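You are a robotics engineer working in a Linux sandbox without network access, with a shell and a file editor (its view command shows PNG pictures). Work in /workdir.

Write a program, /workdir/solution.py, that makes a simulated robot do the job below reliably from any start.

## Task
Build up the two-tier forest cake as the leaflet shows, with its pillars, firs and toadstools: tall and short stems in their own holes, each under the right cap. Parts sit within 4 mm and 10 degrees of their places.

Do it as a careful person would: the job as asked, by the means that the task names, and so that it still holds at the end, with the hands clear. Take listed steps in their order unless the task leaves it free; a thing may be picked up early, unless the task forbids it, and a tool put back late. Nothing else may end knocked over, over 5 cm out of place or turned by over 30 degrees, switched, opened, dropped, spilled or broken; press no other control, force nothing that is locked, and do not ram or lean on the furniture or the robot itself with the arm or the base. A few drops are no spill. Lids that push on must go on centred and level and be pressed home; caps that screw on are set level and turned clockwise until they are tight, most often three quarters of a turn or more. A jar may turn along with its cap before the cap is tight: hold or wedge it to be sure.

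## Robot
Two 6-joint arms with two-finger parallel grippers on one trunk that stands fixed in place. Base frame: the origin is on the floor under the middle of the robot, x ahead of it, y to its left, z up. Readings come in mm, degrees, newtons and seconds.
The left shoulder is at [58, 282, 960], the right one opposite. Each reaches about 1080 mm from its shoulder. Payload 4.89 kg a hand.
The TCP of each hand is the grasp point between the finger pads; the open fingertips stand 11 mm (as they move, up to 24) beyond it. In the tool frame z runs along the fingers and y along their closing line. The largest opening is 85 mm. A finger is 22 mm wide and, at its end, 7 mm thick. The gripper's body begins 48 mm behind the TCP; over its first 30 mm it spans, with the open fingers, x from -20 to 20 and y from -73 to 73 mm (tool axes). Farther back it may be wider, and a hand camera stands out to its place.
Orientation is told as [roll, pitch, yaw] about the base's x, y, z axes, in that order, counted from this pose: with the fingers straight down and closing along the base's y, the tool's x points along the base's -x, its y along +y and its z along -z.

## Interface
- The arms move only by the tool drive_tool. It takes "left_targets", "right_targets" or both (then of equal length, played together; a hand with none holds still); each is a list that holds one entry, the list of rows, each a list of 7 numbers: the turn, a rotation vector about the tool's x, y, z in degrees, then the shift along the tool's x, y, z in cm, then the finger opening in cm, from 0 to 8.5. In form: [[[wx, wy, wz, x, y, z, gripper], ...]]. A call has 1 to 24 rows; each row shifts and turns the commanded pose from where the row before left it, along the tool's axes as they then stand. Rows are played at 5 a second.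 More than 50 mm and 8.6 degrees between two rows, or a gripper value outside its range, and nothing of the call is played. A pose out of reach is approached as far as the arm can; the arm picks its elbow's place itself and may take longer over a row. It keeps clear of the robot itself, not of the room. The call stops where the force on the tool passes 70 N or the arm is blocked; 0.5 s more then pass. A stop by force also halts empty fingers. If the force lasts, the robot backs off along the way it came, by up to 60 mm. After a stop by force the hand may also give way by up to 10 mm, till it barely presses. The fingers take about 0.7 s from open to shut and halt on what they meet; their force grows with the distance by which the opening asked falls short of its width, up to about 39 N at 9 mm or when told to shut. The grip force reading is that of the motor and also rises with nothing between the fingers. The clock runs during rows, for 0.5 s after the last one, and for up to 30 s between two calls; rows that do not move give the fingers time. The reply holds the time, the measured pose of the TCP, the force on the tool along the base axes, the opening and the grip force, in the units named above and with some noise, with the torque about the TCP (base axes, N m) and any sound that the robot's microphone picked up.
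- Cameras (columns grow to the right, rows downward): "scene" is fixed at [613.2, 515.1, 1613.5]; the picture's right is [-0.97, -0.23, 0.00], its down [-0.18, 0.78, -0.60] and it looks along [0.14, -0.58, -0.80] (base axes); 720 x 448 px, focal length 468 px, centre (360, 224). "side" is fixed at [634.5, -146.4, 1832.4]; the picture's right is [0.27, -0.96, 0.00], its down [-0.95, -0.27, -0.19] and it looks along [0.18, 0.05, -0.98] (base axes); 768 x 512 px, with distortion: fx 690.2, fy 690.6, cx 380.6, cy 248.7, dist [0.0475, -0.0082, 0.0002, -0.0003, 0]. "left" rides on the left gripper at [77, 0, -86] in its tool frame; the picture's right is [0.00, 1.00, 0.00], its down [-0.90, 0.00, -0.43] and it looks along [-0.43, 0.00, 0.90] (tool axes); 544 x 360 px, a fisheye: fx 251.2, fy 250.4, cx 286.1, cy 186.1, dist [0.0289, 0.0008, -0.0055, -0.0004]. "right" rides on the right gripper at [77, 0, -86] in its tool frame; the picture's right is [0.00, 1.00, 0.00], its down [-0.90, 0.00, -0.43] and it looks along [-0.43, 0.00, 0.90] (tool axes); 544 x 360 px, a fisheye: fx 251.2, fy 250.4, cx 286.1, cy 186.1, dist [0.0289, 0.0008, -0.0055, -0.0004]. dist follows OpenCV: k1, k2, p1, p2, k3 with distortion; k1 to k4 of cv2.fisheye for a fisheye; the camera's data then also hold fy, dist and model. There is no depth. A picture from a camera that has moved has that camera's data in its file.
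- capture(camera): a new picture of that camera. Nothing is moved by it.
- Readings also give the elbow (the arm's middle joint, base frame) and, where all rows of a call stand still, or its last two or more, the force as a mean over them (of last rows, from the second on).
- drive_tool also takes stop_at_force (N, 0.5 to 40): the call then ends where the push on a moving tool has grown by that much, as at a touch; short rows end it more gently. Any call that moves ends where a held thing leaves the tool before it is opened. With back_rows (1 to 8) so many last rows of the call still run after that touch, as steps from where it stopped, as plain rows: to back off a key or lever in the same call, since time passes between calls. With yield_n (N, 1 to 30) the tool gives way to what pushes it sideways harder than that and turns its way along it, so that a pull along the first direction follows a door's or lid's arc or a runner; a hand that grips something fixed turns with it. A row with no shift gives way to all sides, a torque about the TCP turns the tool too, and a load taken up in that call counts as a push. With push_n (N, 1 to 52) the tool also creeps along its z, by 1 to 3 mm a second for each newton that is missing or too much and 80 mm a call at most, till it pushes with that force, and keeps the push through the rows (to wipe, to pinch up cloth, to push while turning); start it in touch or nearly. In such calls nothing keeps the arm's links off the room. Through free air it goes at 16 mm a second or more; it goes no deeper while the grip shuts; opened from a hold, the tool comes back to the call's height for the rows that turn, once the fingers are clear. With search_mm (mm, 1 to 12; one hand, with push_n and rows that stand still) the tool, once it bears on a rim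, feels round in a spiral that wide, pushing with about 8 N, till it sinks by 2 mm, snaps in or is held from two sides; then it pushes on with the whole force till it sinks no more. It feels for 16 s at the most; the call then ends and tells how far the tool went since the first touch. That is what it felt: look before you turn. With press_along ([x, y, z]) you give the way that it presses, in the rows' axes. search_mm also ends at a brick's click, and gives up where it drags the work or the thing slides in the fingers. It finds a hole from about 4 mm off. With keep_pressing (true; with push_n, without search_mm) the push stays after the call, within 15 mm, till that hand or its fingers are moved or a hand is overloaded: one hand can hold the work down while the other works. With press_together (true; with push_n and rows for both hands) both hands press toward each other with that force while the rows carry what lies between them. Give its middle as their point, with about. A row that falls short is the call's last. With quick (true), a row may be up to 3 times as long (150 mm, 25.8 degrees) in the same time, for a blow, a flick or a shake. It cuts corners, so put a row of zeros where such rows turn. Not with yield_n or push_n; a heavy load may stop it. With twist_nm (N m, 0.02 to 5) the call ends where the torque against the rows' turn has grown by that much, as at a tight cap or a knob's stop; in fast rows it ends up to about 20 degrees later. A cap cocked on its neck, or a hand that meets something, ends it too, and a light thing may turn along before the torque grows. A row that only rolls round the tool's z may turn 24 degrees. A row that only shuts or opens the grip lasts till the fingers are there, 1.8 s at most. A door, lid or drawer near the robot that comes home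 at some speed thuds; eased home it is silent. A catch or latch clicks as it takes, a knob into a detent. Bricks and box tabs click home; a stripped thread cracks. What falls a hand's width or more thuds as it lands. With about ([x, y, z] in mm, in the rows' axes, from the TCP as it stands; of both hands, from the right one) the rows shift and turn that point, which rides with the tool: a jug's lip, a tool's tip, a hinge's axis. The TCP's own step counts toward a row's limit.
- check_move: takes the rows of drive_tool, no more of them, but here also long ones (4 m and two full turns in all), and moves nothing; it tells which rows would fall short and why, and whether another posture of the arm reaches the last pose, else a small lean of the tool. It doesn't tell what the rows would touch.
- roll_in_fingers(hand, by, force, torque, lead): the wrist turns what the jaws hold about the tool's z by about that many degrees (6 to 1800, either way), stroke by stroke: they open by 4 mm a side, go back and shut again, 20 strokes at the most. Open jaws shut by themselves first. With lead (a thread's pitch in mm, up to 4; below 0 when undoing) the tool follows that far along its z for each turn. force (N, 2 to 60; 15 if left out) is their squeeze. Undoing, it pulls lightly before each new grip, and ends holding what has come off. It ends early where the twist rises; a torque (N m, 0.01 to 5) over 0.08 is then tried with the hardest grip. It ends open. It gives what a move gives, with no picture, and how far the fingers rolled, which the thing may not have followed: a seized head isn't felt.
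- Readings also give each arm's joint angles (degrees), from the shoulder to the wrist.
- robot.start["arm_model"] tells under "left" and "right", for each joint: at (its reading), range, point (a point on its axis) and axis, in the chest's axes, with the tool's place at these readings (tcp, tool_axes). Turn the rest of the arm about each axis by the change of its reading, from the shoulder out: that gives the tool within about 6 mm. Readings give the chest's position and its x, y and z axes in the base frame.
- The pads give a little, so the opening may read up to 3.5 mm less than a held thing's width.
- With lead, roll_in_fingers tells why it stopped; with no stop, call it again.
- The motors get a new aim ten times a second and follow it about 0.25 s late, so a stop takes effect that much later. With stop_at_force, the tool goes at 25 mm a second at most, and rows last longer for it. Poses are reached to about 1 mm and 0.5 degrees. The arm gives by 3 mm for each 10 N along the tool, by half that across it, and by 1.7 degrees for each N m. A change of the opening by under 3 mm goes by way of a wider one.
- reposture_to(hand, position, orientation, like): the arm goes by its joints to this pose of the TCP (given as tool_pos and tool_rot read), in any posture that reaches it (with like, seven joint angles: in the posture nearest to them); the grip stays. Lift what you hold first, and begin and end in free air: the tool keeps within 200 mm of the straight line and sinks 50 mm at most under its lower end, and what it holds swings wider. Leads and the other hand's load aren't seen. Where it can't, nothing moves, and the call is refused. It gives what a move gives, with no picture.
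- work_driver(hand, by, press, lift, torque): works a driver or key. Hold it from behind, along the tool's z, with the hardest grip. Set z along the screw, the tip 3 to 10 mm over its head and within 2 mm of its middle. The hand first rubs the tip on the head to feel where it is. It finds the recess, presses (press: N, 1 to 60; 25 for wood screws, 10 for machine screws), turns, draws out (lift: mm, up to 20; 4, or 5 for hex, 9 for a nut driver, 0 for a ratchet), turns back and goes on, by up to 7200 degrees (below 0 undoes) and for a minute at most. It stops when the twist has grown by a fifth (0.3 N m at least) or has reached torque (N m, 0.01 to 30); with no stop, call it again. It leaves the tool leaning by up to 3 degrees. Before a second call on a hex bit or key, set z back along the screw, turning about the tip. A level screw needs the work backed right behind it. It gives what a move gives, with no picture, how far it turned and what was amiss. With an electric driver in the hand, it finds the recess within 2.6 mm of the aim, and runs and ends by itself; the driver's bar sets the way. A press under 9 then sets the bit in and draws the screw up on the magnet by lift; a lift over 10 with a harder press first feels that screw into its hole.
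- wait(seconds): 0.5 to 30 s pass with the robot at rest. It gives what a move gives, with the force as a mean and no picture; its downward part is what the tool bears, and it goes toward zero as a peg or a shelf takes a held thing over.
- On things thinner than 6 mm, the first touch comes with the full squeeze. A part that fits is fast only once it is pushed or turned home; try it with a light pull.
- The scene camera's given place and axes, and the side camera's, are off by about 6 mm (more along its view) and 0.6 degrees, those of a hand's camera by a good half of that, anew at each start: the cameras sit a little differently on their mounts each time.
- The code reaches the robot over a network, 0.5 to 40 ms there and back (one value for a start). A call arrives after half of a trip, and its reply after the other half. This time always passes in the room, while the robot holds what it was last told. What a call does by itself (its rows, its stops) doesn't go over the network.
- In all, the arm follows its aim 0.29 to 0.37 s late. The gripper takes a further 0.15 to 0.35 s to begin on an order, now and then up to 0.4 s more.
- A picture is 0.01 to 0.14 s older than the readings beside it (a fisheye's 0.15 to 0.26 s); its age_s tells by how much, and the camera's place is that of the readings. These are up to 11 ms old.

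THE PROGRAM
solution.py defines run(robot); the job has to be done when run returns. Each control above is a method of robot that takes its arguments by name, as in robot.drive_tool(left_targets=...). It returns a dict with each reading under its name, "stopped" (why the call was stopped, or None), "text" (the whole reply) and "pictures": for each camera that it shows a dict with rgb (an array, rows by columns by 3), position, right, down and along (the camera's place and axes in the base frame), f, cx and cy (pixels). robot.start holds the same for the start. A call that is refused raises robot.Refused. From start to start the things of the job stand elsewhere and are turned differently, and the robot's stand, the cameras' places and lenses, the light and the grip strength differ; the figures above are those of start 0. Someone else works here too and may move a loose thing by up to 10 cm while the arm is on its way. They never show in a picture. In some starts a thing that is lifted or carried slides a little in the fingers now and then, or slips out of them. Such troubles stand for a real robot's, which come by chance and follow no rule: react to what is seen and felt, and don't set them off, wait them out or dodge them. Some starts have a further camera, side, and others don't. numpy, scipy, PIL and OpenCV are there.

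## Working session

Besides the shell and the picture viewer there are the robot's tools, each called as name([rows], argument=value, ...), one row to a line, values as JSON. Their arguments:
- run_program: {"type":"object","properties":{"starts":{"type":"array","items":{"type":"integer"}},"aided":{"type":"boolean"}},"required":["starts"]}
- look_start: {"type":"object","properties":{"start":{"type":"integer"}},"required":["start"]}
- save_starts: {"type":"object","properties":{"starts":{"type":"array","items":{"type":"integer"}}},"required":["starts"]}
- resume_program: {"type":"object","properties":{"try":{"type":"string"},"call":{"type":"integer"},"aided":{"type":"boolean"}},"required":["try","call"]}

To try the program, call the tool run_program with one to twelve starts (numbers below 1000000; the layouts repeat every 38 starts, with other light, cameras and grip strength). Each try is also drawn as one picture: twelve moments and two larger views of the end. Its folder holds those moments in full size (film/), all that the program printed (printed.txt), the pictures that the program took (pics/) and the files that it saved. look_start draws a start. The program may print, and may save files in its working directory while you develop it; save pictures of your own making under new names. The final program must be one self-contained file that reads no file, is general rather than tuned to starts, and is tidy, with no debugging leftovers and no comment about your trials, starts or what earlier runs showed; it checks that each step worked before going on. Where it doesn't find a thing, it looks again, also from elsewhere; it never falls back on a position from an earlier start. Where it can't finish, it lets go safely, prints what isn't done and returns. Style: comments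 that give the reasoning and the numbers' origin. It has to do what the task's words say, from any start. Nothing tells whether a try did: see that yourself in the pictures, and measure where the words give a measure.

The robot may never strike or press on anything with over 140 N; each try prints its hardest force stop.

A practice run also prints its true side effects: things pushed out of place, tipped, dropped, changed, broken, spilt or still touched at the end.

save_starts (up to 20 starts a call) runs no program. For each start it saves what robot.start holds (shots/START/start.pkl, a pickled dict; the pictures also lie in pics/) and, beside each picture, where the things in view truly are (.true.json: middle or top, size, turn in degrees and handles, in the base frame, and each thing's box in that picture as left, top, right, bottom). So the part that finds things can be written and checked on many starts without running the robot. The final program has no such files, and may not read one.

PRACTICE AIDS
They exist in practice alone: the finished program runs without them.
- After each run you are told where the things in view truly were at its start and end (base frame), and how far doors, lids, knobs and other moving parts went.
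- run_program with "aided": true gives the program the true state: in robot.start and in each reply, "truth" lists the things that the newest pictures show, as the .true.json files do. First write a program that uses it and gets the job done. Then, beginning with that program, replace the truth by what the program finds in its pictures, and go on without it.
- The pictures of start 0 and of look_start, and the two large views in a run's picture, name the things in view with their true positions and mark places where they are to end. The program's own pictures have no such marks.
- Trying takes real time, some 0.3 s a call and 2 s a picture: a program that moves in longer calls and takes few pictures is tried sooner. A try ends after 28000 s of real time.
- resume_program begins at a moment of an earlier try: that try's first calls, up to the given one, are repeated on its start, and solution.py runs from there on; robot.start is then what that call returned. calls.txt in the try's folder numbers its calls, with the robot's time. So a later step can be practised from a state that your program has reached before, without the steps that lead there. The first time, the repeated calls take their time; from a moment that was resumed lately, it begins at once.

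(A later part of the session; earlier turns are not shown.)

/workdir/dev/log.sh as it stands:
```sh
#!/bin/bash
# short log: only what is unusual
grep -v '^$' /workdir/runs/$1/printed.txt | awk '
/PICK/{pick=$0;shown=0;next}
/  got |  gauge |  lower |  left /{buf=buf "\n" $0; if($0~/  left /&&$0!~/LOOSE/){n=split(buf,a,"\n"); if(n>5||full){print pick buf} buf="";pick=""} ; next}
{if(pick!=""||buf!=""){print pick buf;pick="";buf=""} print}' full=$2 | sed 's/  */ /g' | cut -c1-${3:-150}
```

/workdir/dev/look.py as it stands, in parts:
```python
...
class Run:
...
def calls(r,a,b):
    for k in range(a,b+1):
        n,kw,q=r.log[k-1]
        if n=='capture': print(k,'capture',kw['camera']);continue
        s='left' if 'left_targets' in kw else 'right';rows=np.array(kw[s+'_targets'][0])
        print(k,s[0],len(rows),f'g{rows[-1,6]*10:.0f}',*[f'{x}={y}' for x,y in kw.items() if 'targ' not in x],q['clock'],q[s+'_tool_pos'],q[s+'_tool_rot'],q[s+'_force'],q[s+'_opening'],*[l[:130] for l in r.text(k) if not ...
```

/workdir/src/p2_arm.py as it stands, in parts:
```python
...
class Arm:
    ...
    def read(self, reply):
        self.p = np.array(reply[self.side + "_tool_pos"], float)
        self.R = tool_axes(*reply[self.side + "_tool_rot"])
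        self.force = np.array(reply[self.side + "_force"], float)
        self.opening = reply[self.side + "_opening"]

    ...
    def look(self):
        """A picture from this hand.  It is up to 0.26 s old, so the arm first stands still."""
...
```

run_program(starts=[115,117,149,119,143,145,147,118,137,124,131,121], aided=false)

```text
start 115: the program ran to its end; ended at 1637 s after 941 calls; force stops 0; side effects: none; picture: runs/015_start115/film.png
truly, at the start (base frame, mm): forest cake middle [813.0, 15.0, 780.0], turned -90.0 degrees; cake pillar middle [983.0, 358.0, 801.0], turned -114.0 degrees; cake pillar middle [963.0, 312.0, 801.0], turned -114.0 degrees; cake pillar middle [943.0, 266.0, 801.0], turned -114.0 degrees; cake pillar middle [923.0, 220.0, 801.0], turned -114.0 degrees; small cake tier middle [971.0, -255.0, 791.0], turned 32.0 degrees; tall toadstool stem middle [872.0, 352.0, 788.0], turned -114.0 degrees; red toadstool cap middle [795.0, -211.0, 758.0], turned -107.0 degrees; short toadstool stem middle [857.0, 451.0, 761.0], turned -45.0 degrees; yellow toadstool cap middle [712.0, -253.0, 759.0], turned -107.0 degrees; short toadstool stem middle [750.0, 289.0, 761.0], turned -28.0 degrees; brown toadstool cap middle [758.0, -334.0, 758.0], turned -107.0 degrees; tall toadstool stem middle [795.0, 233.0, 772.0], turned -158.0 degrees; yellow toadstool cap middle [693.0, -314.0, 759.0], turned -107.0 degrees; short toadstool stem middle [706.0, 291.0, 761.0], turned 27.0 degrees; brown toadstool cap middle [730.0, -192.0, 758.0], turned -107.0 degrees
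truly, at the end (base frame, mm): forest cake middle [813.0, 15.0, 780.0], turned -90.0 degrees; cake pillar middle [871.0, -13.0, 815.0], turned -114.0 degrees; cake pillar middle [871.0, 42.0, 815.0], turned -114.0 degrees; cake pillar middle [814.0, 42.0, 815.0], turned -136.0 degrees; cake pillar middle [815.0, -14.0, 815.0], turned -166.0 degrees; small cake tier middle [843.0, 14.0, 912.0], turned 90.0 degrees; tall toadstool stem middle [780.0, 89.0, 841.0], turned -145.0 degrees; red toadstool cap middle [843.0, 15.0, 965.0], turned -137.0 degrees; short toadstool stem middle [715.0, 97.0, 765.0], turned 23.0 degrees; yellow toadstool cap middle [780.0, -59.0, 877.0], turned -61.0 degrees; short toadstool stem middle [737.0, -16.0, 830.0], turned 27.0 degrees; brown toadstool cap middle [715.0, 97.0, 788.0], turned -53.0 degrees; tall toadstool stem middle [780.0, -59.0, 841.0], turned 127.0 degrees; yellow toadstool cap middle [738.0, 46.0, 854.0], turned 51.0 degrees; short toadstool stem middle [738.0, 46.0, 830.0], turned -19.0 degrees; brown toadstool cap middle [738.0, -16.0, 853.0], turned -39.0 degrees

start 117: the program ran to its end; ended at 1379 s after 911 calls; force stops 0; side effects: none; picture: runs/015_start117/film.png
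truly, at the start (base frame, mm): forest cake middle [866.0, -148.0, 780.0], turned -93.0 degrees; cake pillar middle [932.0, 274.0, 801.0], turned -77.0 degrees; cake pillar middle [943.0, 226.0, 801.0], turned -77.0 degrees; cake pillar middle [955.0, 177.0, 801.0], turned -77.0 degrees; cake pillar middle [966.0, 128.0, 801.0], turned -77.0 degrees; small cake tier middle [1015.0, -402.0, 791.0], turned -81.0 degrees; tall toadstool stem middle [846.0, 203.0, 788.0], turned -77.0 degrees; red toadstool cap middle [833.0, -405.0, 758.0], turned -91.0 degrees; short toadstool stem middle [774.0, 277.0, 761.0], turned -131.0 degrees; yellow toadstool cap middle [765.0, -469.0, 759.0], turned -91.0 degrees; short toadstool stem middle [793.0, 51.0, 761.0], turned -158.0 degrees; brown toadstool cap middle [847.0, -546.0, 758.0], turned 117.0 degrees; tall toadstool stem middle [883.0, 41.0, 748.0], turned -167.0 degrees; yellow toadstool cap middle [752.0, -559.0, 759.0], turned 65.0 degrees; short toadstool stem middle [809.0, 143.0, 777.0], turned -77.0 degrees; brown toadstool cap middle [744.0, -397.0, 758.0], turned 69.0 degrees
truly, at the end (base frame, mm): forest cake middle [866.0, -148.0, 780.0], turned -93.0 degrees; cake pillar middle [869.0, -121.0, 815.0], turned -123.0 degrees; cake pillar middle [923.0, -180.0, 815.0], turned -144.0 degrees; cake pillar middle [866.0, -177.0, 815.0], turned -122.0 degrees; cake pillar middle [926.0, -123.0, 815.0], turned -115.0 degrees; small cake tier middle [897.0, -150.0, 912.0], turned -92.0 degrees; tall toadstool stem middle [837.0, -73.0, 841.0], turned -136.0 degrees; red toadstool cap middle [897.0, -150.0, 965.0], turned -144.0 degrees; short toadstool stem middle [773.0, -62.0, 765.0], turned -116.0 degrees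; yellow toadstool cap middle [831.0, -220.0, 877.0], turned -91.0 degrees; short toadstool stem middle [790.0, -176.0, 830.0], turned -160.0 degrees; brown toadstool cap middle [791.0, -175.0, 853.0], turned 141.0 degrees; tall toadstool stem middle [830.0, -220.0, 841.0], turned -31.0 degrees; yellow toadstool cap middle [794.0, -114.0, 854.0], turned 148.0 degrees; short toadstool stem middle [793.0, -114.0, 830.0], turned -129.0 degrees; brown toadstool cap middle [773.0, -62.0, 788.0], turned 84.0 degrees

start 149: the program ran to its end; ended at 1833 s after 1047 calls; force stops 0; side effects: none; picture: runs/015_start149/film.png
truly, at the start (base frame, mm): forest cake middle [844.0, -109.0, 780.0], turned -90.0 degrees; cake pillar middle [816.0, 265.0, 801.0], turned -87.0 degrees; cake pillar middle [819.0, 216.0, 801.0], turned -87.0 degrees; cake pillar middle [821.0, 166.0, 801.0], turned -87.0 degrees; cake pillar middle [824.0, 116.0, 801.0], turned -87.0 degrees; small cake tier middle [878.0, -345.0, 791.0], turned -82.0 degrees; tall toadstool stem middle [719.0, 211.0, 788.0], turned -87.0 degrees; red toadstool cap middle [735.0, -312.0, 758.0], turned -86.0 degrees; short toadstool stem middle [740.0, 351.0, 761.0], turned -129.0 degrees; yellow toadstool cap middle [672.0, -381.0, 759.0], turned -86.0 degrees; short toadstool stem middle [638.0, 117.0, 761.0], turned -88.0 degrees; brown toadstool cap middle [745.0, -440.0, 758.0], turned -86.0 degrees; tall toadstool stem middle [707.0, 44.0, 748.0], turned -162.0 degrees; yellow toadstool cap middle [663.0, -492.0, 755.0], turned 75.0 degrees; short toadstool stem middle [671.0, 158.0, 777.0], turned -87.0 degrees; brown toadstool cap middle [667.0, -317.0, 758.0], turned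 -86.0 degrees
truly, at the end (base frame, mm): forest cake middle [844.0, -109.0, 780.0], turned -90.0 degrees; cake pillar middle [846.0, -136.0, 815.0], turned -81.0 degrees; cake pillar middle [846.0, -81.0, 816.0], turned -155.0 degrees; cake pillar middle [902.0, -81.0, 815.0], turned -162.0 degrees; cake pillar middle [902.0, -137.0, 815.0], turned -117.0 degrees; small cake tier middle [873.0, -108.0, 912.0], turned -90.0 degrees; tall toadstool stem middle [811.0, -35.0, 841.0], turned -117.0 degrees; red toadstool cap middle [873.0, -108.0, 966.0], turned -36.0 degrees; short toadstool stem middle [770.0, -79.0, 830.0], turned 87.0 degrees; yellow toadstool cap middle [769.0, -79.0, 854.0], turned -55.0 degrees; short toadstool stem middle [746.0, -27.0, 765.0], turned -125.0 degrees; brown toadstool cap middle [747.0, -28.0, 788.0], turned 84.0 degrees; tall toadstool stem middle [812.0, -183.0, 841.0], turned 149.0 degrees; yellow toadstool cap middle [812.0, -183.0, 877.0], turned 98.0 degrees; short toadstool stem middle [769.0, -139.0, 830.0], turned 131.0 degrees; brown toadstool cap middle [769.0, -138.0, 853.0], turned -145.0 degrees

start 119: the program ran to its end; ended at 1851 s after 1049 calls; force stops 0; side effects: none; picture: runs/015_start119/film.png
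truly, at the start (base frame, mm): forest cake middle [813.0, -85.0, 780.0], turned -90.0 degrees; cake pillar middle [917.0, 330.0, 801.0], turned -62.0 degrees; cake pillar middle [941.0, 286.0, 801.0], turned -62.0 degrees; cake pillar middle [964.0, 242.0, 801.0], turned -62.0 degrees; cake pillar middle [987.0, 197.0, 801.0], turned -62.0 degrees; small cake tier middle [883.0, -359.0, 791.0], turned 66.0 degrees; tall toadstool stem middle [852.0, 239.0, 788.0], turned -62.0 degrees; red toadstool cap middle [744.0, -304.0, 758.0], turned -94.0 degrees; short toadstool stem middle [785.0, 260.0, 777.0], turned -62.0 degrees; yellow toadstool cap middle [671.0, -363.0, 759.0], turned -94.0 degrees; short toadstool stem middle [889.0, 108.0, 761.0], turned 7.0 degrees; brown toadstool cap middle [757.0, -440.0, 758.0], turned 174.0 degrees; tall toadstool stem middle [899.0, 151.0, 788.0], turned -62.0 degrees; yellow toadstool cap middle [701.0, -488.0, 751.0], turned 6.0 degrees; short toadstool stem middle [704.0, 186.0, 761.0], turned -11.0 degrees; brown toadstool cap middle [668.0, -289.0, 758.0], turned 112.0 degrees
truly, at the end (base frame, mm): forest cake middle [816.0, -85.0, 780.0], turned -90.0 degrees; cake pillar middle [873.0, -112.0, 815.0], turned -108.0 degrees; cake pillar middle [874.0, -57.0, 815.0], turned -100.0 degrees; cake pillar middle [817.0, -57.0, 815.0], turned -102.0 degrees; cake pillar middle [817.0, -113.0, 815.0], turned -152.0 degrees; small cake tier middle [883.0, -359.0, 791.0], turned 66.0 degrees; tall toadstool stem middle [783.0, -11.0, 841.0], turned -98.0 degrees; red toadstool cap middle [744.0, -304.0, 758.0], turned -94.0 degrees; short toadstool stem middle [742.0, -54.0, 830.0], turned -62.0 degrees; yellow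 toadstool cap middle [741.0, -54.0, 854.0], turned -12.0 degrees; short toadstool stem middle [719.0, -2.0, 765.0], turned -89.0 degrees; brown toadstool cap middle [719.0, -2.0, 788.0], turned -44.0 degrees; tall toadstool stem middle [782.0, -158.0, 841.0], turned -40.0 degrees; yellow toadstool cap middle [781.0, -158.0, 877.0], turned 6.0 degrees; short toadstool stem middle [740.0, -115.0, 830.0], turned -155.0 degrees; brown toadstool cap middle [740.0, -115.0, 853.0], turned 105.0 degrees

start 143: the program ran to its end; ended at 1566 s after 913 calls; force stops 0; side effects: none; picture: runs/015_start143/film.png
truly, at the start (base frame, mm): forest cake middle [810.0, -96.0, 780.0], turned -90.0 degrees; cake pillar middle [943.0, 256.0, 801.0], turned -106.0 degrees; cake pillar middle [930.0, 208.0, 801.0], turned -106.0 degrees; cake pillar middle [916.0, 159.0, 801.0], turned -106.0 degrees; cake pillar middle [902.0, 111.0, 801.0], turned -106.0 degrees; small cake tier middle [933.0, -338.0, 791.0], turned -90.0 degrees; tall toadstool stem middle [833.0, 235.0, 788.0], turned -106.0 degrees; red toadstool cap middle [798.0, -332.0, 758.0], turned -100.0 degrees; short toadstool stem middle [772.0, 369.0, 761.0], turned -151.0 degrees; yellow toadstool cap middle [720.0, -383.0, 759.0], turned -100.0 degrees; short toadstool stem middle [708.0, 177.0, 747.0], turned -107.0 degrees; brown toadstool cap middle [765.0, -451.0, 758.0], turned -90.0 degrees; tall toadstool stem middle [806.0, 139.0, 788.0], turned -106.0 degrees; yellow toadstool cap middle [709.0, -446.0, 759.0], turned -100.0 degrees; short toadstool stem middle [772.0, 200.0, 777.0], turned -106.0 degrees; brown toadstool cap middle [731.0, -320.0, 758.0], turned -100.0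 degrees
truly, at the end (base frame, mm): forest cake middle [810.0, -96.0, 780.0], turned -90.0 degrees; cake pillar middle [812.0, -124.0, 815.0], turned -128.0 degrees; cake pillar middle [812.0, -68.0, 815.0], turned -151.0 degrees; cake pillar middle [868.0, -68.0, 815.0], turned 172.0 degrees; cake pillar middle [868.0, -124.0, 815.0], turned -113.0 degrees; small cake tier middle [841.0, -96.0, 912.0], turned -90.0 degrees; tall toadstool stem middle [777.0, -21.0, 841.0], turned -136.0 degrees; red toadstool cap middle [842.0, -96.0, 965.0], turned -115.0 degrees; short toadstool stem middle [735.0, -65.0, 830.0], turned -121.0 degrees; yellow toadstool cap middle [735.0, -64.0, 854.0], turned -145.0 degrees; short toadstool stem middle [735.0, -126.0, 830.0], turned 176.0 degrees; brown toadstool cap middle [713.0, -14.0, 788.0], turned -8.0 degrees; tall toadstool stem middle [777.0, -169.0, 841.0], turned -98.0 degrees; yellow toadstool cap middle [777.0, -169.0, 877.0], turned -102.0 degrees; short toadstool stem middle [713.0, -14.0, 765.0], turned -136.0 degrees; brown toadstool cap middle [735.0, -125.0, 853.0], turned -24.0 degrees

start 145: the simulator could not run this start; take another

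start 147: the program ran to its end; ended at 1447 s after 865 calls; force stops 0; side effects: none; picture: runs/015_start147/film.png
truly, at the start (base frame, mm): forest cake middle [813.0, -77.0, 780.0], turned -88.0 degrees; cake pillar middle [894.0, 313.0, 801.0], turned -89.0 degrees; cake pillar middle [895.0, 263.0, 801.0], turned -89.0 degrees; cake pillar middle [895.0, 213.0, 801.0], turned -89.0 degrees; cake pillar middle [896.0, 163.0, 801.0], turned -89.0 degrees; small cake tier middle [894.0, -386.0, 791.0], turned -86.0 degrees; tall toadstool stem middle [795.0, 261.0, 788.0], turned -89.0 degrees; red toadstool cap middle [757.0, -276.0, 758.0], turned -114.0 degrees; short toadstool stem middle [685.0, 319.0, 761.0], turned -60.0 degrees; yellow toadstool cap middle [696.0, -365.0, 759.0], turned -94.0 degrees; short toadstool stem middle [746.0, 160.0, 777.0], turned -89.0 degrees; brown toadstool cap middle [780.0, -461.0, 758.0], turned 81.0 degrees; tall toadstool stem middle [796.0, 161.0, 788.0], turned -89.0 degrees; yellow toadstool cap middle [704.0, -502.0, 751.0], turned -170.0 degrees; short toadstool stem middle [745.0, 210.0, 777.0], turned -89.0 degrees; brown toadstool cap middle [665.0, -294.0, 757.0], turned 72.0 degrees
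truly, at the end (base frame, mm): forest cake middle [813.0, -77.0, 780.0], turned -88.0 degrees; cake pillar middle [872.0, -104.0, 815.0], turned -119.0 degrees; cake pillar middle [870.0, -48.0, 815.0], turned -89.0 degrees; cake pillar middle [814.0, -50.0, 815.0], turned -119.0 degrees; cake pillar middle [817.0, -105.0, 815.0], turned -170.0 degrees; small cake tier middle [843.0, -76.0, 912.0], turned -89.0 degrees; tall toadstool stem middle [777.0, -5.0, 841.0], turned -97.0 degrees; red toadstool cap middle [778.0, -5.0, 876.0], turned -121.0 degrees; short toadstool stem middle [739.0, -110.0, 830.0], turned 157.0 degrees; yellow toadstool cap middle [782.0, -152.0, 877.0], turned -48.0 degrees; short toadstool stem middle [737.0, -50.0, 830.0], turned 173.0 degrees; brown toadstool cap middle [739.0, -110.0, 853.0], turned 87.0 degrees; tall toadstool stem middle [782.0, -152.0, 841.0], turned -82.0 degrees; yellow toadstool cap middle [737.0, -50.0, 854.0], turned 170.0 degrees; short toadstool stem middle [712.0, 2.0, 765.0], turned -33.0 degrees; brown toadstool cap middle [711.0, 1.0, 788.0], turned -145.0 degrees

start 118: the program ran to its end; ended at 1486 s after 819 calls; force stops 0; side effects: none; picture: runs/015_start118/film.png
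truly, at the start (base frame, mm): forest cake middle [832.0, -66.0, 780.0], turned -92.0 degrees; cake pillar middle [898.0, 280.0, 801.0], turned -90.0 degrees; cake pillar middle [898.0, 230.0, 801.0], turned -90.0 degrees; cake pillar middle [898.0, 180.0, 801.0], turned -90.0 degrees; cake pillar middle [898.0, 130.0, 801.0], turned -90.0 degrees; small cake tier middle [961.0, -334.0, 791.0], turned -65.0 degrees; tall toadstool stem middle [798.0, 230.0, 788.0], turned -90.0 degrees; red toadstool cap middle [749.0, -285.0, 758.0], turned -86.0 degrees; short toadstool stem middle [715.0, 368.0, 761.0], turned 80.0 degrees; yellow toadstool cap middle [685.0, -353.0, 759.0], turned -86.0 degrees; short toadstool stem middle [693.0, 129.0, 747.0], turned -102.0 degrees; brown toadstool cap middle [777.0, -419.0, 758.0], turned 3.0 degrees; tall toadstool stem middle [798.0, 130.0, 788.0], turned -90.0 degrees; yellow toadstool cap middle [689.0, -417.0, 759.0], turned -86.0 degrees; short toadstool stem middle [705.0, 174.0, 761.0], turned -76.0 degrees; brown toadstool cap middle [636.0, -287.0, 754.0], turned -79.0 degrees
truly, at the end (base frame, mm): forest cake middle [832.0, -66.0, 780.0], turned -92.0 degrees; cake pillar middle [888.0, -95.0, 815.0], turned -120.0 degrees; cake pillar middle [891.0, -40.0, 815.0], turned -82.0 degrees; cake pillar middle [835.0, -38.0, 815.0], turned -112.0 degrees; cake pillar middle [832.0, -94.0, 815.0], turned -180.0 degrees; small cake tier middle [961.0, -334.0, 791.0], turned -65.0 degrees; tall toadstool stem middle [800.0, 10.0, 841.0], turned -104.0 degrees; red toadstool cap middle [749.0, -285.0, 758.0], turned -86.0 degrees; short toadstool stem middle [758.0, -33.0, 830.0], turned -76.0 degrees; yellow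 toadstool cap middle [685.0, -353.0, 759.0], turned -86.0 degrees; short toadstool stem middle [756.0, -94.0, 830.0], turned -152.0 degrees; brown toadstool cap middle [737.0, 19.0, 788.0], turned 18.0 degrees; tall toadstool stem middle [796.0, -138.0, 841.0], turned -83.0 degrees; yellow toadstool cap middle [758.0, -33.0, 854.0], turned -3.0 degrees; short toadstool stem middle [737.0, 19.0, 765.0], turned -106.0 degrees; brown toadstool cap middle [636.0, -287.0, 754.0], turned -79.0 degrees

start 137: the simulator could not run this start; take another

start 124: the program ran to its end; ended at 1274 s after 769 calls; force stops 0; side effects: none; picture: runs/015_start124/film.png
truly, at the start (base frame, mm): forest cake middle [813.0, 15.0, 780.0], turned -90.0 degrees; cake pillar middle [898.0, 380.0, 801.0], turned -90.0 degrees; cake pillar middle [898.0, 330.0, 801.0], turned -90.0 degrees; cake pillar middle [898.0, 280.0, 801.0], turned -90.0 degrees; cake pillar middle [898.0, 230.0, 801.0], turned -90.0 degrees; small cake tier middle [974.0, -254.0, 791.0], turned 76.0 degrees; tall toadstool stem middle [798.0, 330.0, 788.0], turned -90.0 degrees; red toadstool cap middle [839.0, -261.0, 758.0], turned -90.0 degrees; short toadstool stem middle [695.0, 377.0, 747.0], turned 105.0 degrees; yellow toadstool cap middle [771.0, -326.0, 759.0], turned -90.0 degrees; short toadstool stem middle [729.0, 190.0, 761.0], turned -94.0 degrees; brown toadstool cap middle [839.0, -389.0, 758.0], turned -90.0 degrees; tall toadstool stem middle [798.0, 230.0, 788.0], turned -90.0 degrees; yellow toadstool cap middle [665.0, -272.0, 751.0], turned -68.0 degrees; short toadstool stem middle [693.0, 280.0, 747.0], turned -94.0 degrees; brown toadstool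 cap middle [746.0, -270.0, 758.0], turned 48.0 degrees
truly, at the end (base frame, mm): forest cake middle [813.0, 15.0, 780.0], turned -90.0 degrees; cake pillar middle [815.0, -13.0, 815.0], turned -90.0 degrees; cake pillar middle [871.0, 42.0, 815.0], turned -90.0 degrees; cake pillar middle [814.0, 42.0, 815.0], turned -120.0 degrees; cake pillar middle [871.0, -13.0, 815.0], turned -150.0 degrees; small cake tier middle [974.0, -254.0, 791.0], turned 76.0 degrees; tall toadstool stem middle [780.0, 88.0, 841.0], turned -97.0 degrees; red toadstool cap middle [839.0, -261.0, 758.0], turned -90.0 degrees; short toadstool stem middle [737.0, 45.0, 830.0], turned 105.0 degrees; yellow toadstool cap middle [779.0, -240.0, 759.0], turned -11.0 degrees; short toadstool stem middle [714.0, 97.0, 765.0], turned -40.0 degrees; brown toadstool cap middle [839.0, -389.0, 758.0], turned -90.0 degrees; tall toadstool stem middle [780.0, -60.0, 841.0], turned 165.0 degrees; yellow toadstool cap middle [665.0, -272.0, 751.0], turned -68.0 degrees; short toadstool stem middle [740.0, -4.0, 834.0], turned -174.0 degrees; brown toadstool cap middle [714.0, 97.0, 788.0], turned 9.0 degrees

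start 131: the program ran to its end; ended at 640 s after 413 calls; force stops 0; side effects: none; picture: runs/015_start131/film.png
truly, at the start (base frame, mm): forest cake middle [837.0, 2.0, 780.0], turned -87.0 degrees; cake pillar middle [924.0, 413.0, 801.0], turned -86.0 degrees; cake pillar middle [928.0, 364.0, 801.0], turned -86.0 degrees; cake pillar middle [931.0, 314.0, 801.0], turned -86.0 degrees; cake pillar middle [934.0, 264.0, 801.0], turned -86.0 degrees; small cake tier middle [941.0, -283.0, 791.0], turned -96.0 degrees; tall toadstool stem middle [828.0, 357.0, 788.0], turned -86.0 degrees; red toadstool cap middle [800.0, -242.0, 758.0], turned -98.0 degrees; short toadstool stem middle [742.0, 367.0, 761.0], turned -148.0 degrees; yellow toadstool cap middle [724.0, -296.0, 759.0], turned -98.0 degrees; short toadstool stem middle [777.0, 199.0, 747.0], turned -166.0 degrees; brown toadstool cap middle [783.0, -369.0, 758.0], turned -98.0 degrees; tall toadstool stem middle [834.0, 257.0, 788.0], turned -86.0 degrees; yellow toadstool cap middle [715.0, -360.0, 759.0], turned -98.0 degrees; short toadstool stem middle [781.0, 304.0, 777.0], turned -86.0 degrees; brown toadstool cap middle [706.0, -228.0, 758.0], turned 168.0 degrees
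truly, at the end (base frame, mm): forest cake middle [837.0, 2.0, 780.0], turned -87.0 degrees; cake pillar middle [896.0, -22.0, 815.0], turned -87.0 degrees; cake pillar middle [840.0, -26.0, 815.0], turned -87.0 degrees; cake pillar middle [837.0, 30.0, 815.0], turned -123.0 degrees; cake pillar middle [893.0, 35.0, 815.0], turned -162.0 degrees; small cake tier middle [941.0, -283.0, 791.0], turned -96.0 degrees; tall toadstool stem middle [828.0, 357.0, 788.0], turned -86.0 degrees; red toadstool cap middle [800.0, -242.0, 758.0], turned -98.0 degrees; short toadstool stem middle [734.0, 78.0, 765.0], turned 168.0 degrees; yellow toadstool cap middle [724.0, -296.0, 759.0], turned -98.0 degrees; short toadstool stem middle [796.0, 170.0, 748.0], turned -84.0 degrees; brown toadstool cap middle [783.0, -369.0, 758.0], turned -98.0 degrees; tall toadstool stem middle [834.0, 257.0, 788.0], turned -86.0 degrees; yellow toadstool cap middle [715.0, -360.0, 759.0], turned -98.0 degrees; short toadstool stem middle [761.0, 29.0, 830.0], turned -121.0 degrees; brown toadstool cap middle [706.0, -228.0, 758.0], turned 168.0 degrees

start 121: the program ran to its end; ended at 1897 s after 1017 calls; force stops 0; side effects: fc tier is still touched; picture: runs/015_start121/film.png
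truly, at the start (base frame, mm): forest cake middle [831.0, -45.0, 780.0], turned -94.0 degrees; cake pillar middle [900.0, 313.0, 801.0], turned -87.0 degrees; cake pillar middle [902.0, 263.0, 801.0], turned -87.0 degrees; cake pillar middle [905.0, 213.0, 801.0], turned -87.0 degrees; cake pillar middle [907.0, 163.0, 801.0], turned -87.0 degrees; small cake tier middle [1083.0, -249.0, 791.0], turned -84.0 degrees; tall toadstool stem middle [803.0, 259.0, 788.0], turned -87.0 degrees; red toadstool cap middle [777.0, -291.0, 758.0], turned -86.0 degrees; short toadstool stem middle [776.0, 424.0, 761.0], turned 112.0 degrees; yellow toadstool cap middle [713.0, -359.0, 759.0], turned -86.0 degrees; short toadstool stem middle [757.0, 157.0, 777.0], turned -87.0 degrees; brown toadstool cap middle [786.0, -418.0, 758.0], turned -86.0 degrees; tall toadstool stem middle [807.0, 159.0, 788.0], turned -87.0 degrees; yellow toadstool cap middle [718.0, -423.0, 759.0], turned -86.0 degrees; short toadstool stem middle [755.0, 207.0, 777.0], turned -87.0 degrees; brown toadstool cap middle [709.0, -295.0, 758.0], turned -86.0 degrees
truly, at the end (base frame, mm): forest cake middle [831.0, -45.0, 780.0], turned -94.0 degrees; cake pillar middle [831.0, -74.0, 815.0], turned -110.0 degrees; cake pillar middle [835.0, -17.0, 815.0], turned -119.0 degrees; cake pillar middle [891.0, -20.0, 815.0], turned -170.0 degrees; cake pillar middle [887.0, -77.0, 815.0], turned -163.0 degrees; small cake tier middle [1083.0, -249.0, 792.0], turned -84.0 degrees; tall toadstool stem middle [804.0, 32.0, 841.0], turned -87.0 degrees; red toadstool cap middle [777.0, -291.0, 758.0], turned -86.0 degrees; short toadstool stem middle [759.0, -10.0, 830.0], turned 122.0 degrees; yellow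 toadstool cap middle [794.0, -116.0, 877.0], turned -33.0 degrees; short toadstool stem middle [754.0, -70.0, 830.0], turned -158.0 degrees; brown toadstool cap middle [754.0, -70.0, 853.0], turned -43.0 degrees; tall toadstool stem middle [794.0, -116.0, 841.0], turned -87.0 degrees; yellow toadstool cap middle [760.0, -10.0, 854.0], turned 10.0 degrees; short toadstool stem middle [740.0, 44.0, 765.0], turned -47.0 degrees; brown toadstool cap middle [740.0, 44.0, 788.0], turned 1.0 degrees
```

```bash
cd /workdir; for s in 131 124 ; do echo "=== $s"; dev/log.sh 015_start$s 0 190; done
```

```text
=== 131
[ 64 98] stock cake [836.9 1.9 273.5] built 0 loose 20 missing {}
[ 64 98] table [ 649.5 -451.5 inf inf]
[ 250 378] PLAN_DETOUR
[ 260 396] PICK short [775 219 750] lean 95 sc 0.38 l tilt 90@32 (-8,4) cost 33
Trouble: a short is no longer where it was
[ 272 418] SEARCH
[ 281 431] stock cake [836. 1.7 273.3] built 5 loose 15 missing {}
[ 319 480] PLAN_DETOUR
[ 330 500] PICK short [748 160 750] lean 95 sc 0.44 l tilt -60@32 (-8,4) cost 30
[ 347 526] got d [ 0.6 -0.9 0.3] sc 0.00 open 12.4
[ 348 527] ! ['stopped in row 1 (left hand): the held thing left the tool; the commanded pose is now the measured one']
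Trouble: the short has slipped out of the fingers
[ 352 531] SEARCH
[ 361 544] stock cake [836.2 1.7 273.5] built 6 loose 13 missing {'short': 1}
[ 404 611] stock cake [836.8 2. 273.7] built 6 loose 14 missing {} ('short', 0.29)
[ 404 611] PLAN_DETOUR
Stopped: no grip has room for a short
Not built in: short, tall, tall, brown, yellow, brown, red, yellow, fir, fir, fir, fir, tier, red
calls 413 pics 88 cpu 150
=== 124
[ 64 103] stock cake [813.1 14.6 270. ] built 0 loose 20 missing {}
[ 64 103] table [ 598.5 -450. inf inf]
[ 251 430] PLAN_DETOUR
[ 299 501] PLAN_DETOUR
[ 308 522] PICK short [714 280 750] lean 95 sc 0.36 r tilt -60@32 (-8,4) cost 36
[ 322 548] got d [ 0.5 -0.6 0.1] sc 0.00 open 14.1
[ 331 561] gauge d [-0.6 -0.2 0. ] ang 1.0 sc 0.43 sight 1.3 eye [-150 36 98]
Trouble: the short has slipped out of the fingers
[ 344 586] SEARCH
[ 354 603] cake d [1.2 0.2 0.1] holes 6
[ 354 603] stock cake [813.1 14.6 270.1] built 6 loose 13 missing {'short': 1}
[ 398 672] stock cake [813. 14.6 270. ] built 6 loose 13 missing {'short': 1}
[ 409 705] stock cake [813. 14.8 270.3] built 6 loose 13 missing {'short': 1}
[ 454 776] stock cake [813. 14.4 270. ] built 6 loose 12 missing {'short': 1, 'tier': 1}
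[ 464 800] stock cake [813. 14.4 270. ] built 7 loose 13 missing {}
[ 578 953] PICK yellow [ 771 -326 748] lean 0 sc 0.85 r tilt -10@6 (6,5) cost 10
[ 595 978] got d [0.2 0.5 0.3] sc 0.00 open 30.7
[ 598 982] ! ['stopped in row 10 (right hand): the held thing left the tool; the commanded pose is now the measured one']
Trouble: the right arm did not get to its goal: stopped in row 10 (right hand): the held thing left the tool; the commanded pose is now the measured one
[ 601 987] EMPTY
Trouble: the yellow has slipped out of the fingers
[ 602 988] SEARCH
[ 613 1008] stock cake [813. 14.5 270.1] built 9 loose 10 missing {'short': 1}
[ 657 1077] stock cake [813. 14.7 270. ] built 9 loose 10 missing {'short': 1}
[ 668 1112] stock cake [812.8 14.8 270.3] built 9 loose 10 missing {'short': 1}
[ 712 1178] stock cake [813.1 14.3 270.1] built 9 loose 9 missing {'short': 1, 'tier': 1}
[ 722 1200] stock cake [813.1 14.3 270.1] built 9 loose 10 missing {'short': 1}
[ 767 1263] stock cake [813.1 14.6 270. ] built 9 loose 10 missing {'short': 1}
Stopped: cannot find short
Not built in: short, yellow, brown, red, yellow, fir, fir, fir, fir, tier, red
calls 769 pics 174 cpu 193
```

```bash
cd /workdir; for s in 118 119 121; do echo "=== $s"; dev/log.sh 015_start$s 0 170 | uniq -c | sed 's/^ *1 //'; done
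```

```text
=== 118
[ 64 100] stock cake [831.6 -64.9 268.2] built 0 loose 19 missing {'short': 1}
[ 64 100] table [ 597. -547.5 inf inf]
[ 64 100] SEARCH
[ 108 186] stock cake [831.4 -65.1 268.1] built 0 loose 19 missing {'short': 1}
[ 152 269] stock cake [831.8 -65.2 268.2] built 0 loose 20 missing {}
[ 228 402] PICK pillar [899 230 744] lean 0 sc 0.69 l tilt -20@98 (0,11) cost 7
[ 245 431] got d [-0.6 -0.1 -0. ] sc 0.00 open 15.6
[ 254 447] gauge d [ 1.1 1.2 -1.3] ang 1.3 sc 0.54 sight 1.5 eye [ -32 -139 102]
[ 254 447] cake d [ 1.2 0.1 -0. ] holes 4
[ 380 646] PLAN_DETOUR
[ 390 667] PICK short [714 129 750] lean 95 sc 0.32 r tilt -60@32 (-8,4) cost 32
[ 404 697] got d [-1.5 0.6 -0.3] sc 0.00 open 14.1
[ 405 699] ! ['stopped in row 1 (right hand): the held thing left the tool; the commanded pose is now the measured one']
Trouble: the short has slipped out of the fingers
[ 411 714] SEARCH
[ 420 728] stock cake [831.7 -65.4 268.2] built 6 loose 14 missing {}
[ 420 728] PLAN_DETOUR
[ 546 940] PICK brown [ 639 -287 745] lean 18 sc 0.75 r tilt 10@6 (4,7) cost 11
Trouble: the brown lies otherwise than it seemed, and needs another grip
[ 563 977] PICK brown [ 636 -286 744] lean 12 sc 0.68 r tilt -10@6 (-6,5) cost 12
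Trouble: the brown lies otherwise than it seemed, and needs another grip
[ 577 1011] PICK brown [ 639 -287 745] lean 17 sc 0.75 r tilt 10@8 (0,7) cost 11
Trouble: the brown lies otherwise than it seemed, and needs another grip
[ 591 1040] PICK brown [ 636 -287 744] lean 11 sc 0.65 r tilt -10@8 (-6,5) cost 13
Trouble: the brown lies otherwise than it seemed, and needs another grip
[ 605 1070] PICK brown [ 639 -287 745] lean 18 sc 0.74 r tilt 20@8 (-4,7) cost 13
Trouble: the brown lies otherwise than it seemed, and needs another grip
[ 653 1153] PICK yellow [ 688 -416 748] lean 0 sc 0.82 r tilt 0@8 (-4,7) cost 9
[ 670 1181] got d [-0.6 -0.5 0.1] sc 0.00 open 30.6
[ 681 1202] gauge d [ 1.2 0. -0.5] ang 1.2 sc 0.71 sight 1.2 eye [-136 -79 76]
[ 681 1202] cake d [-1.5 -0.7 -0.2] holes 3
[ 693 1215] PICK brown [ 636 -287 745] lean 15 sc 0.66 r tilt 0@8 (-6,5) cost 11
Trouble: the brown lies otherwise than it seemed, and needs another grip
[ 709 1248] PICK brown [ 639 -287 745] lean 18 sc 0.72 r tilt 20@6 (-6,5) cost 11
Trouble: the brown lies otherwise than it seemed, and needs another grip
[ 723 1278] PICK brown [ 636 -287 745] lean 15 sc 0.64 r tilt 0@6 (-6,5) cost 11
Trouble: the brown lies otherwise than it seemed, and needs another grip
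[ 737 1307] PICK brown [ 639 -288 745] lean 18 sc 0.74 r tilt -20@8 (0,7) cost 12
Trouble: the brown lies otherwise than it seemed, and needs another grip
[ 752 1344] PICK brown [ 636 -286 745] lean 17 sc 0.69 r tilt -20@6 (-6,5) cost 13
Trouble: the brown lies otherwise than it seemed, and needs another grip
[ 766 1374] PICK brown [ 639 -287 745] lean 20 sc 0.75 r tilt 30@8 (-4,7) cost 14
Trouble: the brown lies otherwise than it seemed, and needs another grip
[ 780 1403] PICK brown [ 636 -287 745] lean 17 sc 0.70 r tilt -30@8 (6,5) cost 14
Trouble: the brown lies otherwise than it seemed, and needs another grip
[ 794 1432] PICK brown [ 639 -287 745] lean 20 sc 0.74 r tilt 30@6 (-6,5) cost 14
Trouble: the brown lies otherwise than it seemed, and needs another grip
[ 808 1464] PICK brown [ 636 -287 745] lean 17 sc 0.71 r tilt -30@6 (0,4) cost 13
Trouble: the brown lies otherwise than it seemed, and needs another grip
Stopped: too many tries have come to nothing
Not built in: brown, red, yellow, fir, fir, fir, fir, tier, red
calls 819 pics 165 cpu 190
=== 119
[ 64 99] stock cake [812.4 -84.7 270. ] built 0 loose 19 missing {'short': 1}
[ 64 99] table [ 598.5 -550.5 inf inf]
[ 64 99] SEARCH
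[ 108 182] stock cake [812.4 -84.9 269.8] built 0 loose 20 missing {}
[ 449 757] PICK brown [ 668 -289 748] lean 0 sc 0.84 r tilt -10@8 (-4,7) cost 10
Trouble: a brown is no longer where it was
[ 464 788] SEARCH
[ 474 809] cake d [-0.5 -1.3 -0. ] holes 3
[ 474 809] stock cake [812.2 -85. 270.1] built 9 loose 11 missing {}
[ 592 994] PICK red [ 738 -368 748] lean 0 sc 0.50 r tilt 0@8 (-4,7) cost 9
[ 610 1025] got d [ 0.2 -0.1 0.2] sc 0.00 open 41.0
[ 619 1040] gauge d [-0.5 0.6 0.3] ang 0.8 sc 0.57 sight 1.3 eye [-165 47 46]
[ 619 1040] cake d [ 0.4 2.3 -0.2] holes 2
[ 790 1328] PICK fir [943 175 756] lean 0 sc 0.52 r tilt -50@58 (6,5) cost 26
[ 806 1367] ! ['the right forearm leant on something, up to 82 N', 'hardest press of base, trunk or arm so far: 79 N', 'stops so far: 1']
[ 808 1370] ! ['the right forearm leant on something, up to 73 N', 'hardest press of base, trunk or arm so far: 79 N', 'stops so far: 2']
Trouble: the fingers shut to 9.8 mm on a fir
[ 818 1392] SEARCH
[ 827 1409] stock cake [813. -84.8 269.8] built 17 loose 3 missing {}
[ 827 1409] PICK fir [943 175 756] lean 0 sc 0.58 r tilt 40@58 (6,5) cost 26
[ 843 1443] got d [-0.2 -1.1 0. ] sc 0.00 open 17.8
[ 853 1461] gauge d [ 3.2 -0.1 2.1] ang 2.9 sc 0.43 sight 1.1 eye [-194 -51 91]
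[ 853 1461] cake d [1.5 1.6 0.7] holes 1
[ 865 1477] INSPECT
[ 884 1518] stock cake [814.5 -83.1 270.5] built 17 loose 2 missing {'red': 1}
[ 884 1518] SEARCH
[ 895 1551] stock cake [814.5 -83.1 270.5] built 17 loose 2 missing {'red': 1}
[ 939 1638] stock cake [814.5 -83.1 270.5] built 17 loose 2 missing {'red': 1}
[ 951 1674] stock cake [814.5 -83.1 270.5] built 17 loose 2 missing {'red': 1}
[ 994 1746] stock cake [814.5 -83.1 270.5] built 17 loose 2 missing {'red': 1}
[1004 1775] stock cake [814.5 -83.1 270.5] built 17 loose 2 missing {'red': 1}
[1048 1843] stock cake [814.5 -83.1 270.5] built 17 loose 2 missing {'red': 1}
Stopped: cannot find red
Not built in: red, tier, red
calls 1049 pics 209 cpu 215
=== 121
[ 65 104] stock cake [832. -44.5 266. ] built 0 loose 20 missing {}
[ 65 104] table [ 649.5 -499.5 inf inf]
[ 249 415] PICK short [777 424 740] lean 0 sc 0.40 l tilt -10@26 (0,11) cost 5
[ 265 443] got d [ 0.4 -0.4 0. ] sc 0.00 open 15.6
[ 276 462] gauge d [ 2.1 0.2 -3.1] ang 0.5 sc 0.41 sight 1.1 eye [-121 70 102]
[ 276 462] cake d [-0.4 1.2 0.1] holes 10
[ 762 1242] INSPECT
[ 780 1282] stock cake [832. -45.4 266. ] built 18 loose 2 missing {}
[ 780 1282] PICK tier [1083 -248 740] lean 1 sc 0.62 r tilt -40@80 (0,11) cost 10
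[ 795 1308] got d [-0.6 0. -0.1] sc 0.00 open 15.7
Trouble: the right arm finds no way to [ 634. -40. 1090.]
[ 799 1316] EMPTY
[ 809 1341] PUT_DOWN
Trouble: there is no room for the hand at the tier's place
Trouble: the right arm finds no way to [1075. -251. 844.]
[ 814 1356] EMPTY
[ 824 1383] PUT_DOWN
Trouble: there is no room for the hand at the tier's place
Trouble: the right arm finds no way to [1075. -251. 844.]
[ 829 1397] EMPTY
[ 839 1422] PUT_DOWN
Trouble: there is no room for the hand at the tier's place
Trouble: the right arm finds no way to [1075. -251. 844.]
[ 844 1436] EMPTY
[ 854 1462] PUT_DOWN
Trouble: there is no room for the hand at the tier's place
Trouble: the right arm finds no way to [1075. -251. 844.]
[ 859 1476] EMPTY
[ 869 1502] PUT_DOWN
Trouble: there is no room for the hand at the tier's place
Trouble: the right arm finds no way to [1075. -251. 844.]
[ 874 1517] EMPTY
[ 884 1542] PUT_DOWN
Trouble: there is no room for the hand at the tier's place
Trouble: the right arm finds no way to [1075. -251. 844.]
[ 889 1556] EMPTY
[ 899 1583] PUT_DOWN
Trouble: there is no room for the hand at the tier's place
Trouble: the right arm finds no way to [1075. -251. 844.]
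[ 904 1598] EMPTY
[ 914 1622] PUT_DOWN
Trouble: there is no room for the hand at the tier's place
Trouble: the right arm finds no way to [1075. -251. 844.]
[ 919 1637] EMPTY
[ 929 1662] PUT_DOWN
Trouble: there is no room for the hand at the tier's place
Trouble: the right arm finds no way to [1075. -251. 844.]
[ 934 1676] EMPTY
[ 944 1703] PUT_DOWN
Trouble: there is no room for the hand at the tier's place
Trouble: the right arm finds no way to [1075. -251. 844.]
[ 949 1717] EMPTY
[ 959 1743] PUT_DOWN
Trouble: there is no room for the hand at the tier's place
Trouble: the right arm finds no way to [1075. -251. 844.]
[ 964 1760] EMPTY
[ 974 1784] PUT_DOWN
Trouble: there is no room for the hand at the tier's place
Trouble: the right arm finds no way to [1075. -251. 844.]
[ 979 1798] EMPTY
[ 989 1824] PUT_DOWN
Trouble: there is no room for the hand at the tier's place
Trouble: the right arm finds no way to [1075. -251. 844.]
[ 994 1838] EMPTY
[1004 1863] PUT_DOWN
Trouble: there is no room for the hand at the tier's place
Trouble: the right arm finds no way to [1075. -251. 844.]
Stopped: too many tries have come to nothing
[1006 1871] EMPTY
[1015 1889] PUT_DOWN
Trouble: there is no room for the hand at the tier's place
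Trouble: the right arm finds no way to [1075. -251. 844.]
Not built in: tier, red
calls 1017 pics 178 cpu 179
```

```bash
cd /workdir; for s in 115 117 149 143 147; do echo "=== $s"; dev/log.sh 015_start$s 0 150 | grep -v -e '  gauge' -e ' gauge' -e ' got ' -e ' left d' -e 'lower in' -e table; done; cat > dev/t4.py <<'E'
exec(open('/workdir/dev/look.py').read())
ims=[]
r=Run('015_start131')
for k in [c for c in r.caps if 250<c<362]: print(k,end=' ')
calls(r,330,351)
for k,P in ((259,None),(263,None),(268,None),(334,None),(339,None),(351,None)): pass
E
python3 dev/t4.py | cut -c1-220
```

```text
=== 115
[ 64 101] stock cake [813.3 15.1 269.8] built 0 loose 20 missing {}
[ 370 622] PICK tall [796 234 740] lean 0 sc 0.45 l tilt -10@36 (4,7) cost 8
[ 399 672] cake d [ 1.4 0.1 -0. ] holes 4
[ 410 686] PICK brown [ 758 -333 748] lean 0 sc 0.79 r tilt 10@6 (-6,5) cost 14
[ 434 735] cake d [-0.3 -1.2 0.2] holes 2
[ 443 746] PICK yellow [ 693 -313 748] lean 0 sc 0.80 r tilt -10@8 (4,7) cost 10
[ 470 798] cake d [-0.4 1.2 -0.1] holes 4
[ 593 986] PICK fir [898 286 756] lean 0 sc 0.48 l tilt -10@28 (0,11) cost 9
[ 621 1049] cake d [-1.2 0.2 0.1] holes 2
[ 708 1192] PLAN_DETOUR
[ 718 1214] PICK fir [963 414 760] lean 101 sc 0.54 l tilt 90@28 (8,4) cost 41
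[ 736 1248] PUT_DOWN

[ 745 1260] PLAN_DETOUR
[ 753 1275] PICK fir [742 343 761] lean 101 sc 0.65 l tilt -50@28 (0,7) cost 19
[ 771 1314] PUT_DOWN
[ 792 1347] PICK fir [786 280 756] lean 0 sc 0.64 r tilt -30@28 (0,11) cost 14
[ 829 1416] INSPECT
[ 846 1454] stock cake [813.9 15. 269.5] built 18 loose 2 missing {}
[ 846 1454] PICK tier [ 971 -255 740] lean 0 sc 0.62 r tilt -20@80 (0,11) cost 7
[ 924 1592] INSPECT
[ 940 1631] stock cake [813.9 15. 269.5] built 20 loose 0 missing {}
The cake is built.
calls 941 pics 164 cpu 194
=== 117
[ 66 101] stock cake [ 866.2 -147.4 267.4] built 0 loose 20 missing {}
[ 375 573] PLAN_DETOUR
[ 385 592] PICK tall [876 74 751] lean 94 sc 0.41 r tilt -80@36 (0,4) SKEW -15 open 37 cost 36
[ 399 618] PUT_DOWN
[ 408 630] PICK tall [ 917 -435 750] lean 93 sc 0.63 r tilt -60@36 (-6,5) cost 19
[ 434 666] cake d [0.8 1.1 0. ] holes 3
[ 446 679] PICK brown [ 744 -397 748] lean 0 sc 0.74 r tilt -10@8 (-4,7) cost 9
[ 472 717] cake d [-1. -1. -0.1] holes 4
[ 483 728] PICK yellow [ 752 -558 748] lean 1 sc 0.71 r tilt 0@8 (-4,7) cost 9
[ 505 766] ! ['the left upper arm leant on something, up to 53 N', 'stops so far: 1', 'stopped in row 24 (left hand): the arm was blocked; the command
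[ 637 936] PICK fir [884 263 756] lean 0 sc 0.51 l tilt -30@28 (-4,7) cost 12
[ 665 988] cake d [ 0.3 -1.2 -0.8] holes 3
[ 798 1186] INSPECT
[ 815 1220] stock cake [ 866.5 -148. 267.1] built 18 loose 2 missing {}
[ 815 1220] PICK tier [1014 -401 740] lean 0 sc 0.64 r tilt -20@80 (0,11) cost 7
[ 893 1338] INSPECT
[ 910 1373] stock cake [ 866.5 -148. 267.1] built 20 loose 0 missing {}
The cake is built.
calls 911 pics 155 cpu 187
=== 149
[ 65 100] stock cake [ 844. -107.8 270.2] built 0 loose 19 missing {'short': 1}
[ 65 100] SEARCH
[ 109 211] stock cake [ 843.7 -108.3 269.9] built 0 loose 20 missing {}
[ 221 410] PICK pillar [819 217 744] lean 0 sc 0.60 l tilt -20@98 (0,11) cost 7
[ 247 455] cake d [-1.1 -1.4 -0.1] holes 9
[ 260 475] PICK short [639 119 740] lean 0 sc 0.49 l tilt -10@32 (-6,5) cost 13
[ 286 518] cake d [1.2 0.5 0.1] holes 9
[ 416 721] PLAN_DETOUR
[ 426 741] PICK tall [706 77 750] lean 93 sc 0.55 l tilt -90@36 (6,5) cost 34
[ 443 772] PUT_DOWN
[ 452 788] PICK tall [737 313 750] lean 93 sc 0.62 l tilt -50@36 (-6,5) cost 25
[ 474 826] cake d [-0.6 -1.6 -0.1] holes 4
[ 609 1032] PICK red [ 739 -376 748] lean 1 sc 0.48 r tilt 0@8 (-4,7) cost 9
[ 632 1075] cake d [0.1 1.5 0. ] holes 2
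[ 644 1089] PICK yellow [ 662 -491 743] lean 9 sc 0.77 r tilt 0@6 (-4,7) cost 9
[ 774 1321] PLAN_DETOUR
[ 784 1345] PICK fir [752 80 753] lean 86 sc 0.40 l tilt 90@58 (-6,5) cost 32
[ 802 1381] PUT_DOWN

Trouble: the fir is not seen where it was put
[ 823 1414] SEARCH
[ 832 1430] stock cake [ 843.7 -108.1 270.6] built 16 loose 4 missing {}
[ 911 1570] INSPECT
[ 929 1611] stock cake [ 844.6 -108. 270.1] built 18 loose 2 missing {}
[ 929 1611] PICK tier [ 876 -345 740] lean 0 sc 0.69 r tilt -10@80 (0,11) cost 6
[ 973 1688] PICK red [ 734 -313 748] lean 1 sc 0.49 r tilt 10@6 (-6,5) cost 10
Trouble: a red is no longer where it was
[ 987 1720] SEARCH
[ 997 1743] stock cake [ 844.6 -108. 270.1] built 19 loose 1 missing {}
[1030 1791] INSPECT
[1046 1828] stock cake [ 844.6 -108. 270.1] built 20 loose 0 missing {}
The cake is built.
calls 1047 pics 189 cpu 209
=== 143
[ 64 99] stock cake [810.8 -95.5 269.7] built 0 loose 20 missing {}
[ 288 505] PLAN_DETOUR
[ 298 526] PICK short [729 172 750] lean 95 sc 0.34 r tilt -60@32 (-8,4) cost 34
Trouble: the fingers shut to 0.2 mm on a short
[ 321 575] SEARCH
[ 330 590] stock cake [809.8 -96.6 269.6] built 6 loose 14 missing {}
[ 445 778] PICK brown [ 765 -450 748] lean 0 sc 0.77 r tilt 0@8 (4,7) cost 11
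[ 473 826] cake d [ 0.2 -1.4 0. ] holes 1
[ 485 839] PICK yellow [ 720 -383 748] lean 0 sc 0.80 r tilt 0@8 (-4,7) cost 9
[ 511 882] cake d [-0.7 1.3 0. ] holes 4
[ 719 1210] PICK fir [872 357 740] lean 0 sc 0.50 l tilt -20@28 (0,11) cost 16
[ 742 1255] cake d [ 0.8 -0.9 -0.3] holes 4
[ 795 1340] INSPECT
[ 813 1378] stock cake [811.8 -95.3 269.6] built 18 loose 2 missing {}
[ 813 1378] PICK tier [ 933 -338 740] lean 0 sc 0.60 r tilt -10@80 (0,11) cost 5
[ 894 1517] INSPECT
[ 911 1559] stock cake [811.8 -95.3 269.6] built 20 loose 0 missing {}
The cake is built.
calls 913 pics 158 cpu 167
=== 147
[ 64 98] stock cake [812.9 -77.9 272.2] built 0 loose 20 missing {}
[ 753 1232] INSPECT
[ 771 1272] stock cake [814.1 -77.8 271.9] built 18 loose 2 missing {}
[ 771 1272] PICK tier [ 895 -386 740] lean 0 sc 0.64 r tilt -10@80 (0,11) cost 5
[ 848 1404] INSPECT
[ 864 1442] stock cake [814.1 -77.8 271.9] built 20 loose 0 missing {}
The cake is built.
calls 865 pics 150 cpu 170
256 260 265 269 272 275 278 281 284 288 305 307 317 319 326 330 335 339 352 355 358 361 330 capture right
331 r 12 g85 504.5 [479.6, -521.1, 1048.3] [0.0, -0.6, 0.1] [0.1, 0.1, 0.5] 85.2
332 l 14 g24 508.1 [708.1, 187.6, 831.6] [0.2, -37.2, -74.9] [0.0, -0.3, 0.5] 23.4
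333 l 1 g24 508.9 [706.2, 184.2, 828.4] [-0.2, -37.6, -75.1] [0.1, 0.5, 0.1] 23.4
334 l 1 g24 509.8 [706.2, 184.3, 828.6] [-0.2, -37.6, -75.1] [0.3, 0.6, 0.3] 23.4
335 capture left
336 l 4 g22 511.8 [705.9, 183.9, 828.5] [-0.2, -37.6, -75.1] [-0.3, 0.8, 0.2] 35.5
337 l 15 g22 515.6 [711.4, 148.6, 799.3] [-0.3, 35.2, -164.9] [-0.3, 0.7, -0.4] 22.0
338 l 1 g22 516.4 [711.4, 148.6, 799.2] [-0.4, 35.3, -164.9] [-0.5, -1.0, -0.1] 22.0
339 capture left
340 l 1 g22 517.5 [711.8, 149.6, 798.2] [0.1, 35.0, -165.1] [-0.1, -0.1, 0.1] 22.0
341 l 1 g22 518.3 [711.8, 149.7, 799.2] [0.1, 35.0, -165.7] [1.1, 0.0, -0.1] 22.0
342 l 1 g22 stop_at_force=4.0 520.2 [709.7, 149.3, 767.8] [-0.4, 35.3, -165.4] [0.5, -0.2, -0.5] 22.0
343 l 1 g22 521.0 [711.5, 149.0, 766.9] [0.5, 35.3, -164.9] [-0.9, 0.9, -0.4] 22.0
344 l 1 g22 521.8 [712.6, 149.4, 766.8] [0.1, 34.9, -165.1] [0.2, 0.2, 0.1] 22.0
345 l 1 g22 522.6 [711.8, 149.8, 766.6] [-0.4, 35.2, -165.4] [0.3, -0.4, -0.1] 22.0
346 l 1 g22 523.5 [711.2, 148.9, 766.5] [-0.4, 35.2, -165.9] [0.3, -0.2, -0.5] 22.0
347 l 4 g0 525.5 [711.0, 148.6, 767.8] [-0.3, 35.3, -165.9] [0.3, 0.7, 2.0] 12.4
348 l 1 g0 526.6 [710.7, 148.7, 772.9] [-0.4, 35.2, -165.9] [-0.4, -0.1, -0.4] 0.0 stopped in row 1 (left hand): the held thing left the tool; the commanded pose is now the measured one
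349 l 1 g0 527.6 [711.2, 149.8, 792.7] [-0.4, 35.2, -165.9] [-0.2, -0.4, 0.6] 0.0
350 l 8 g0 529.8 [751.4, -0.3, 959.5] [-0.1, 32.5, 179.9] [-0.3, -0.7, 1.1] 0.0
351 l 1 g0 530.6 [751.5, -0.1, 959.3] [0.0, 32.6, 180.0] [-0.3, 0.3, 0.3] 0.0
```

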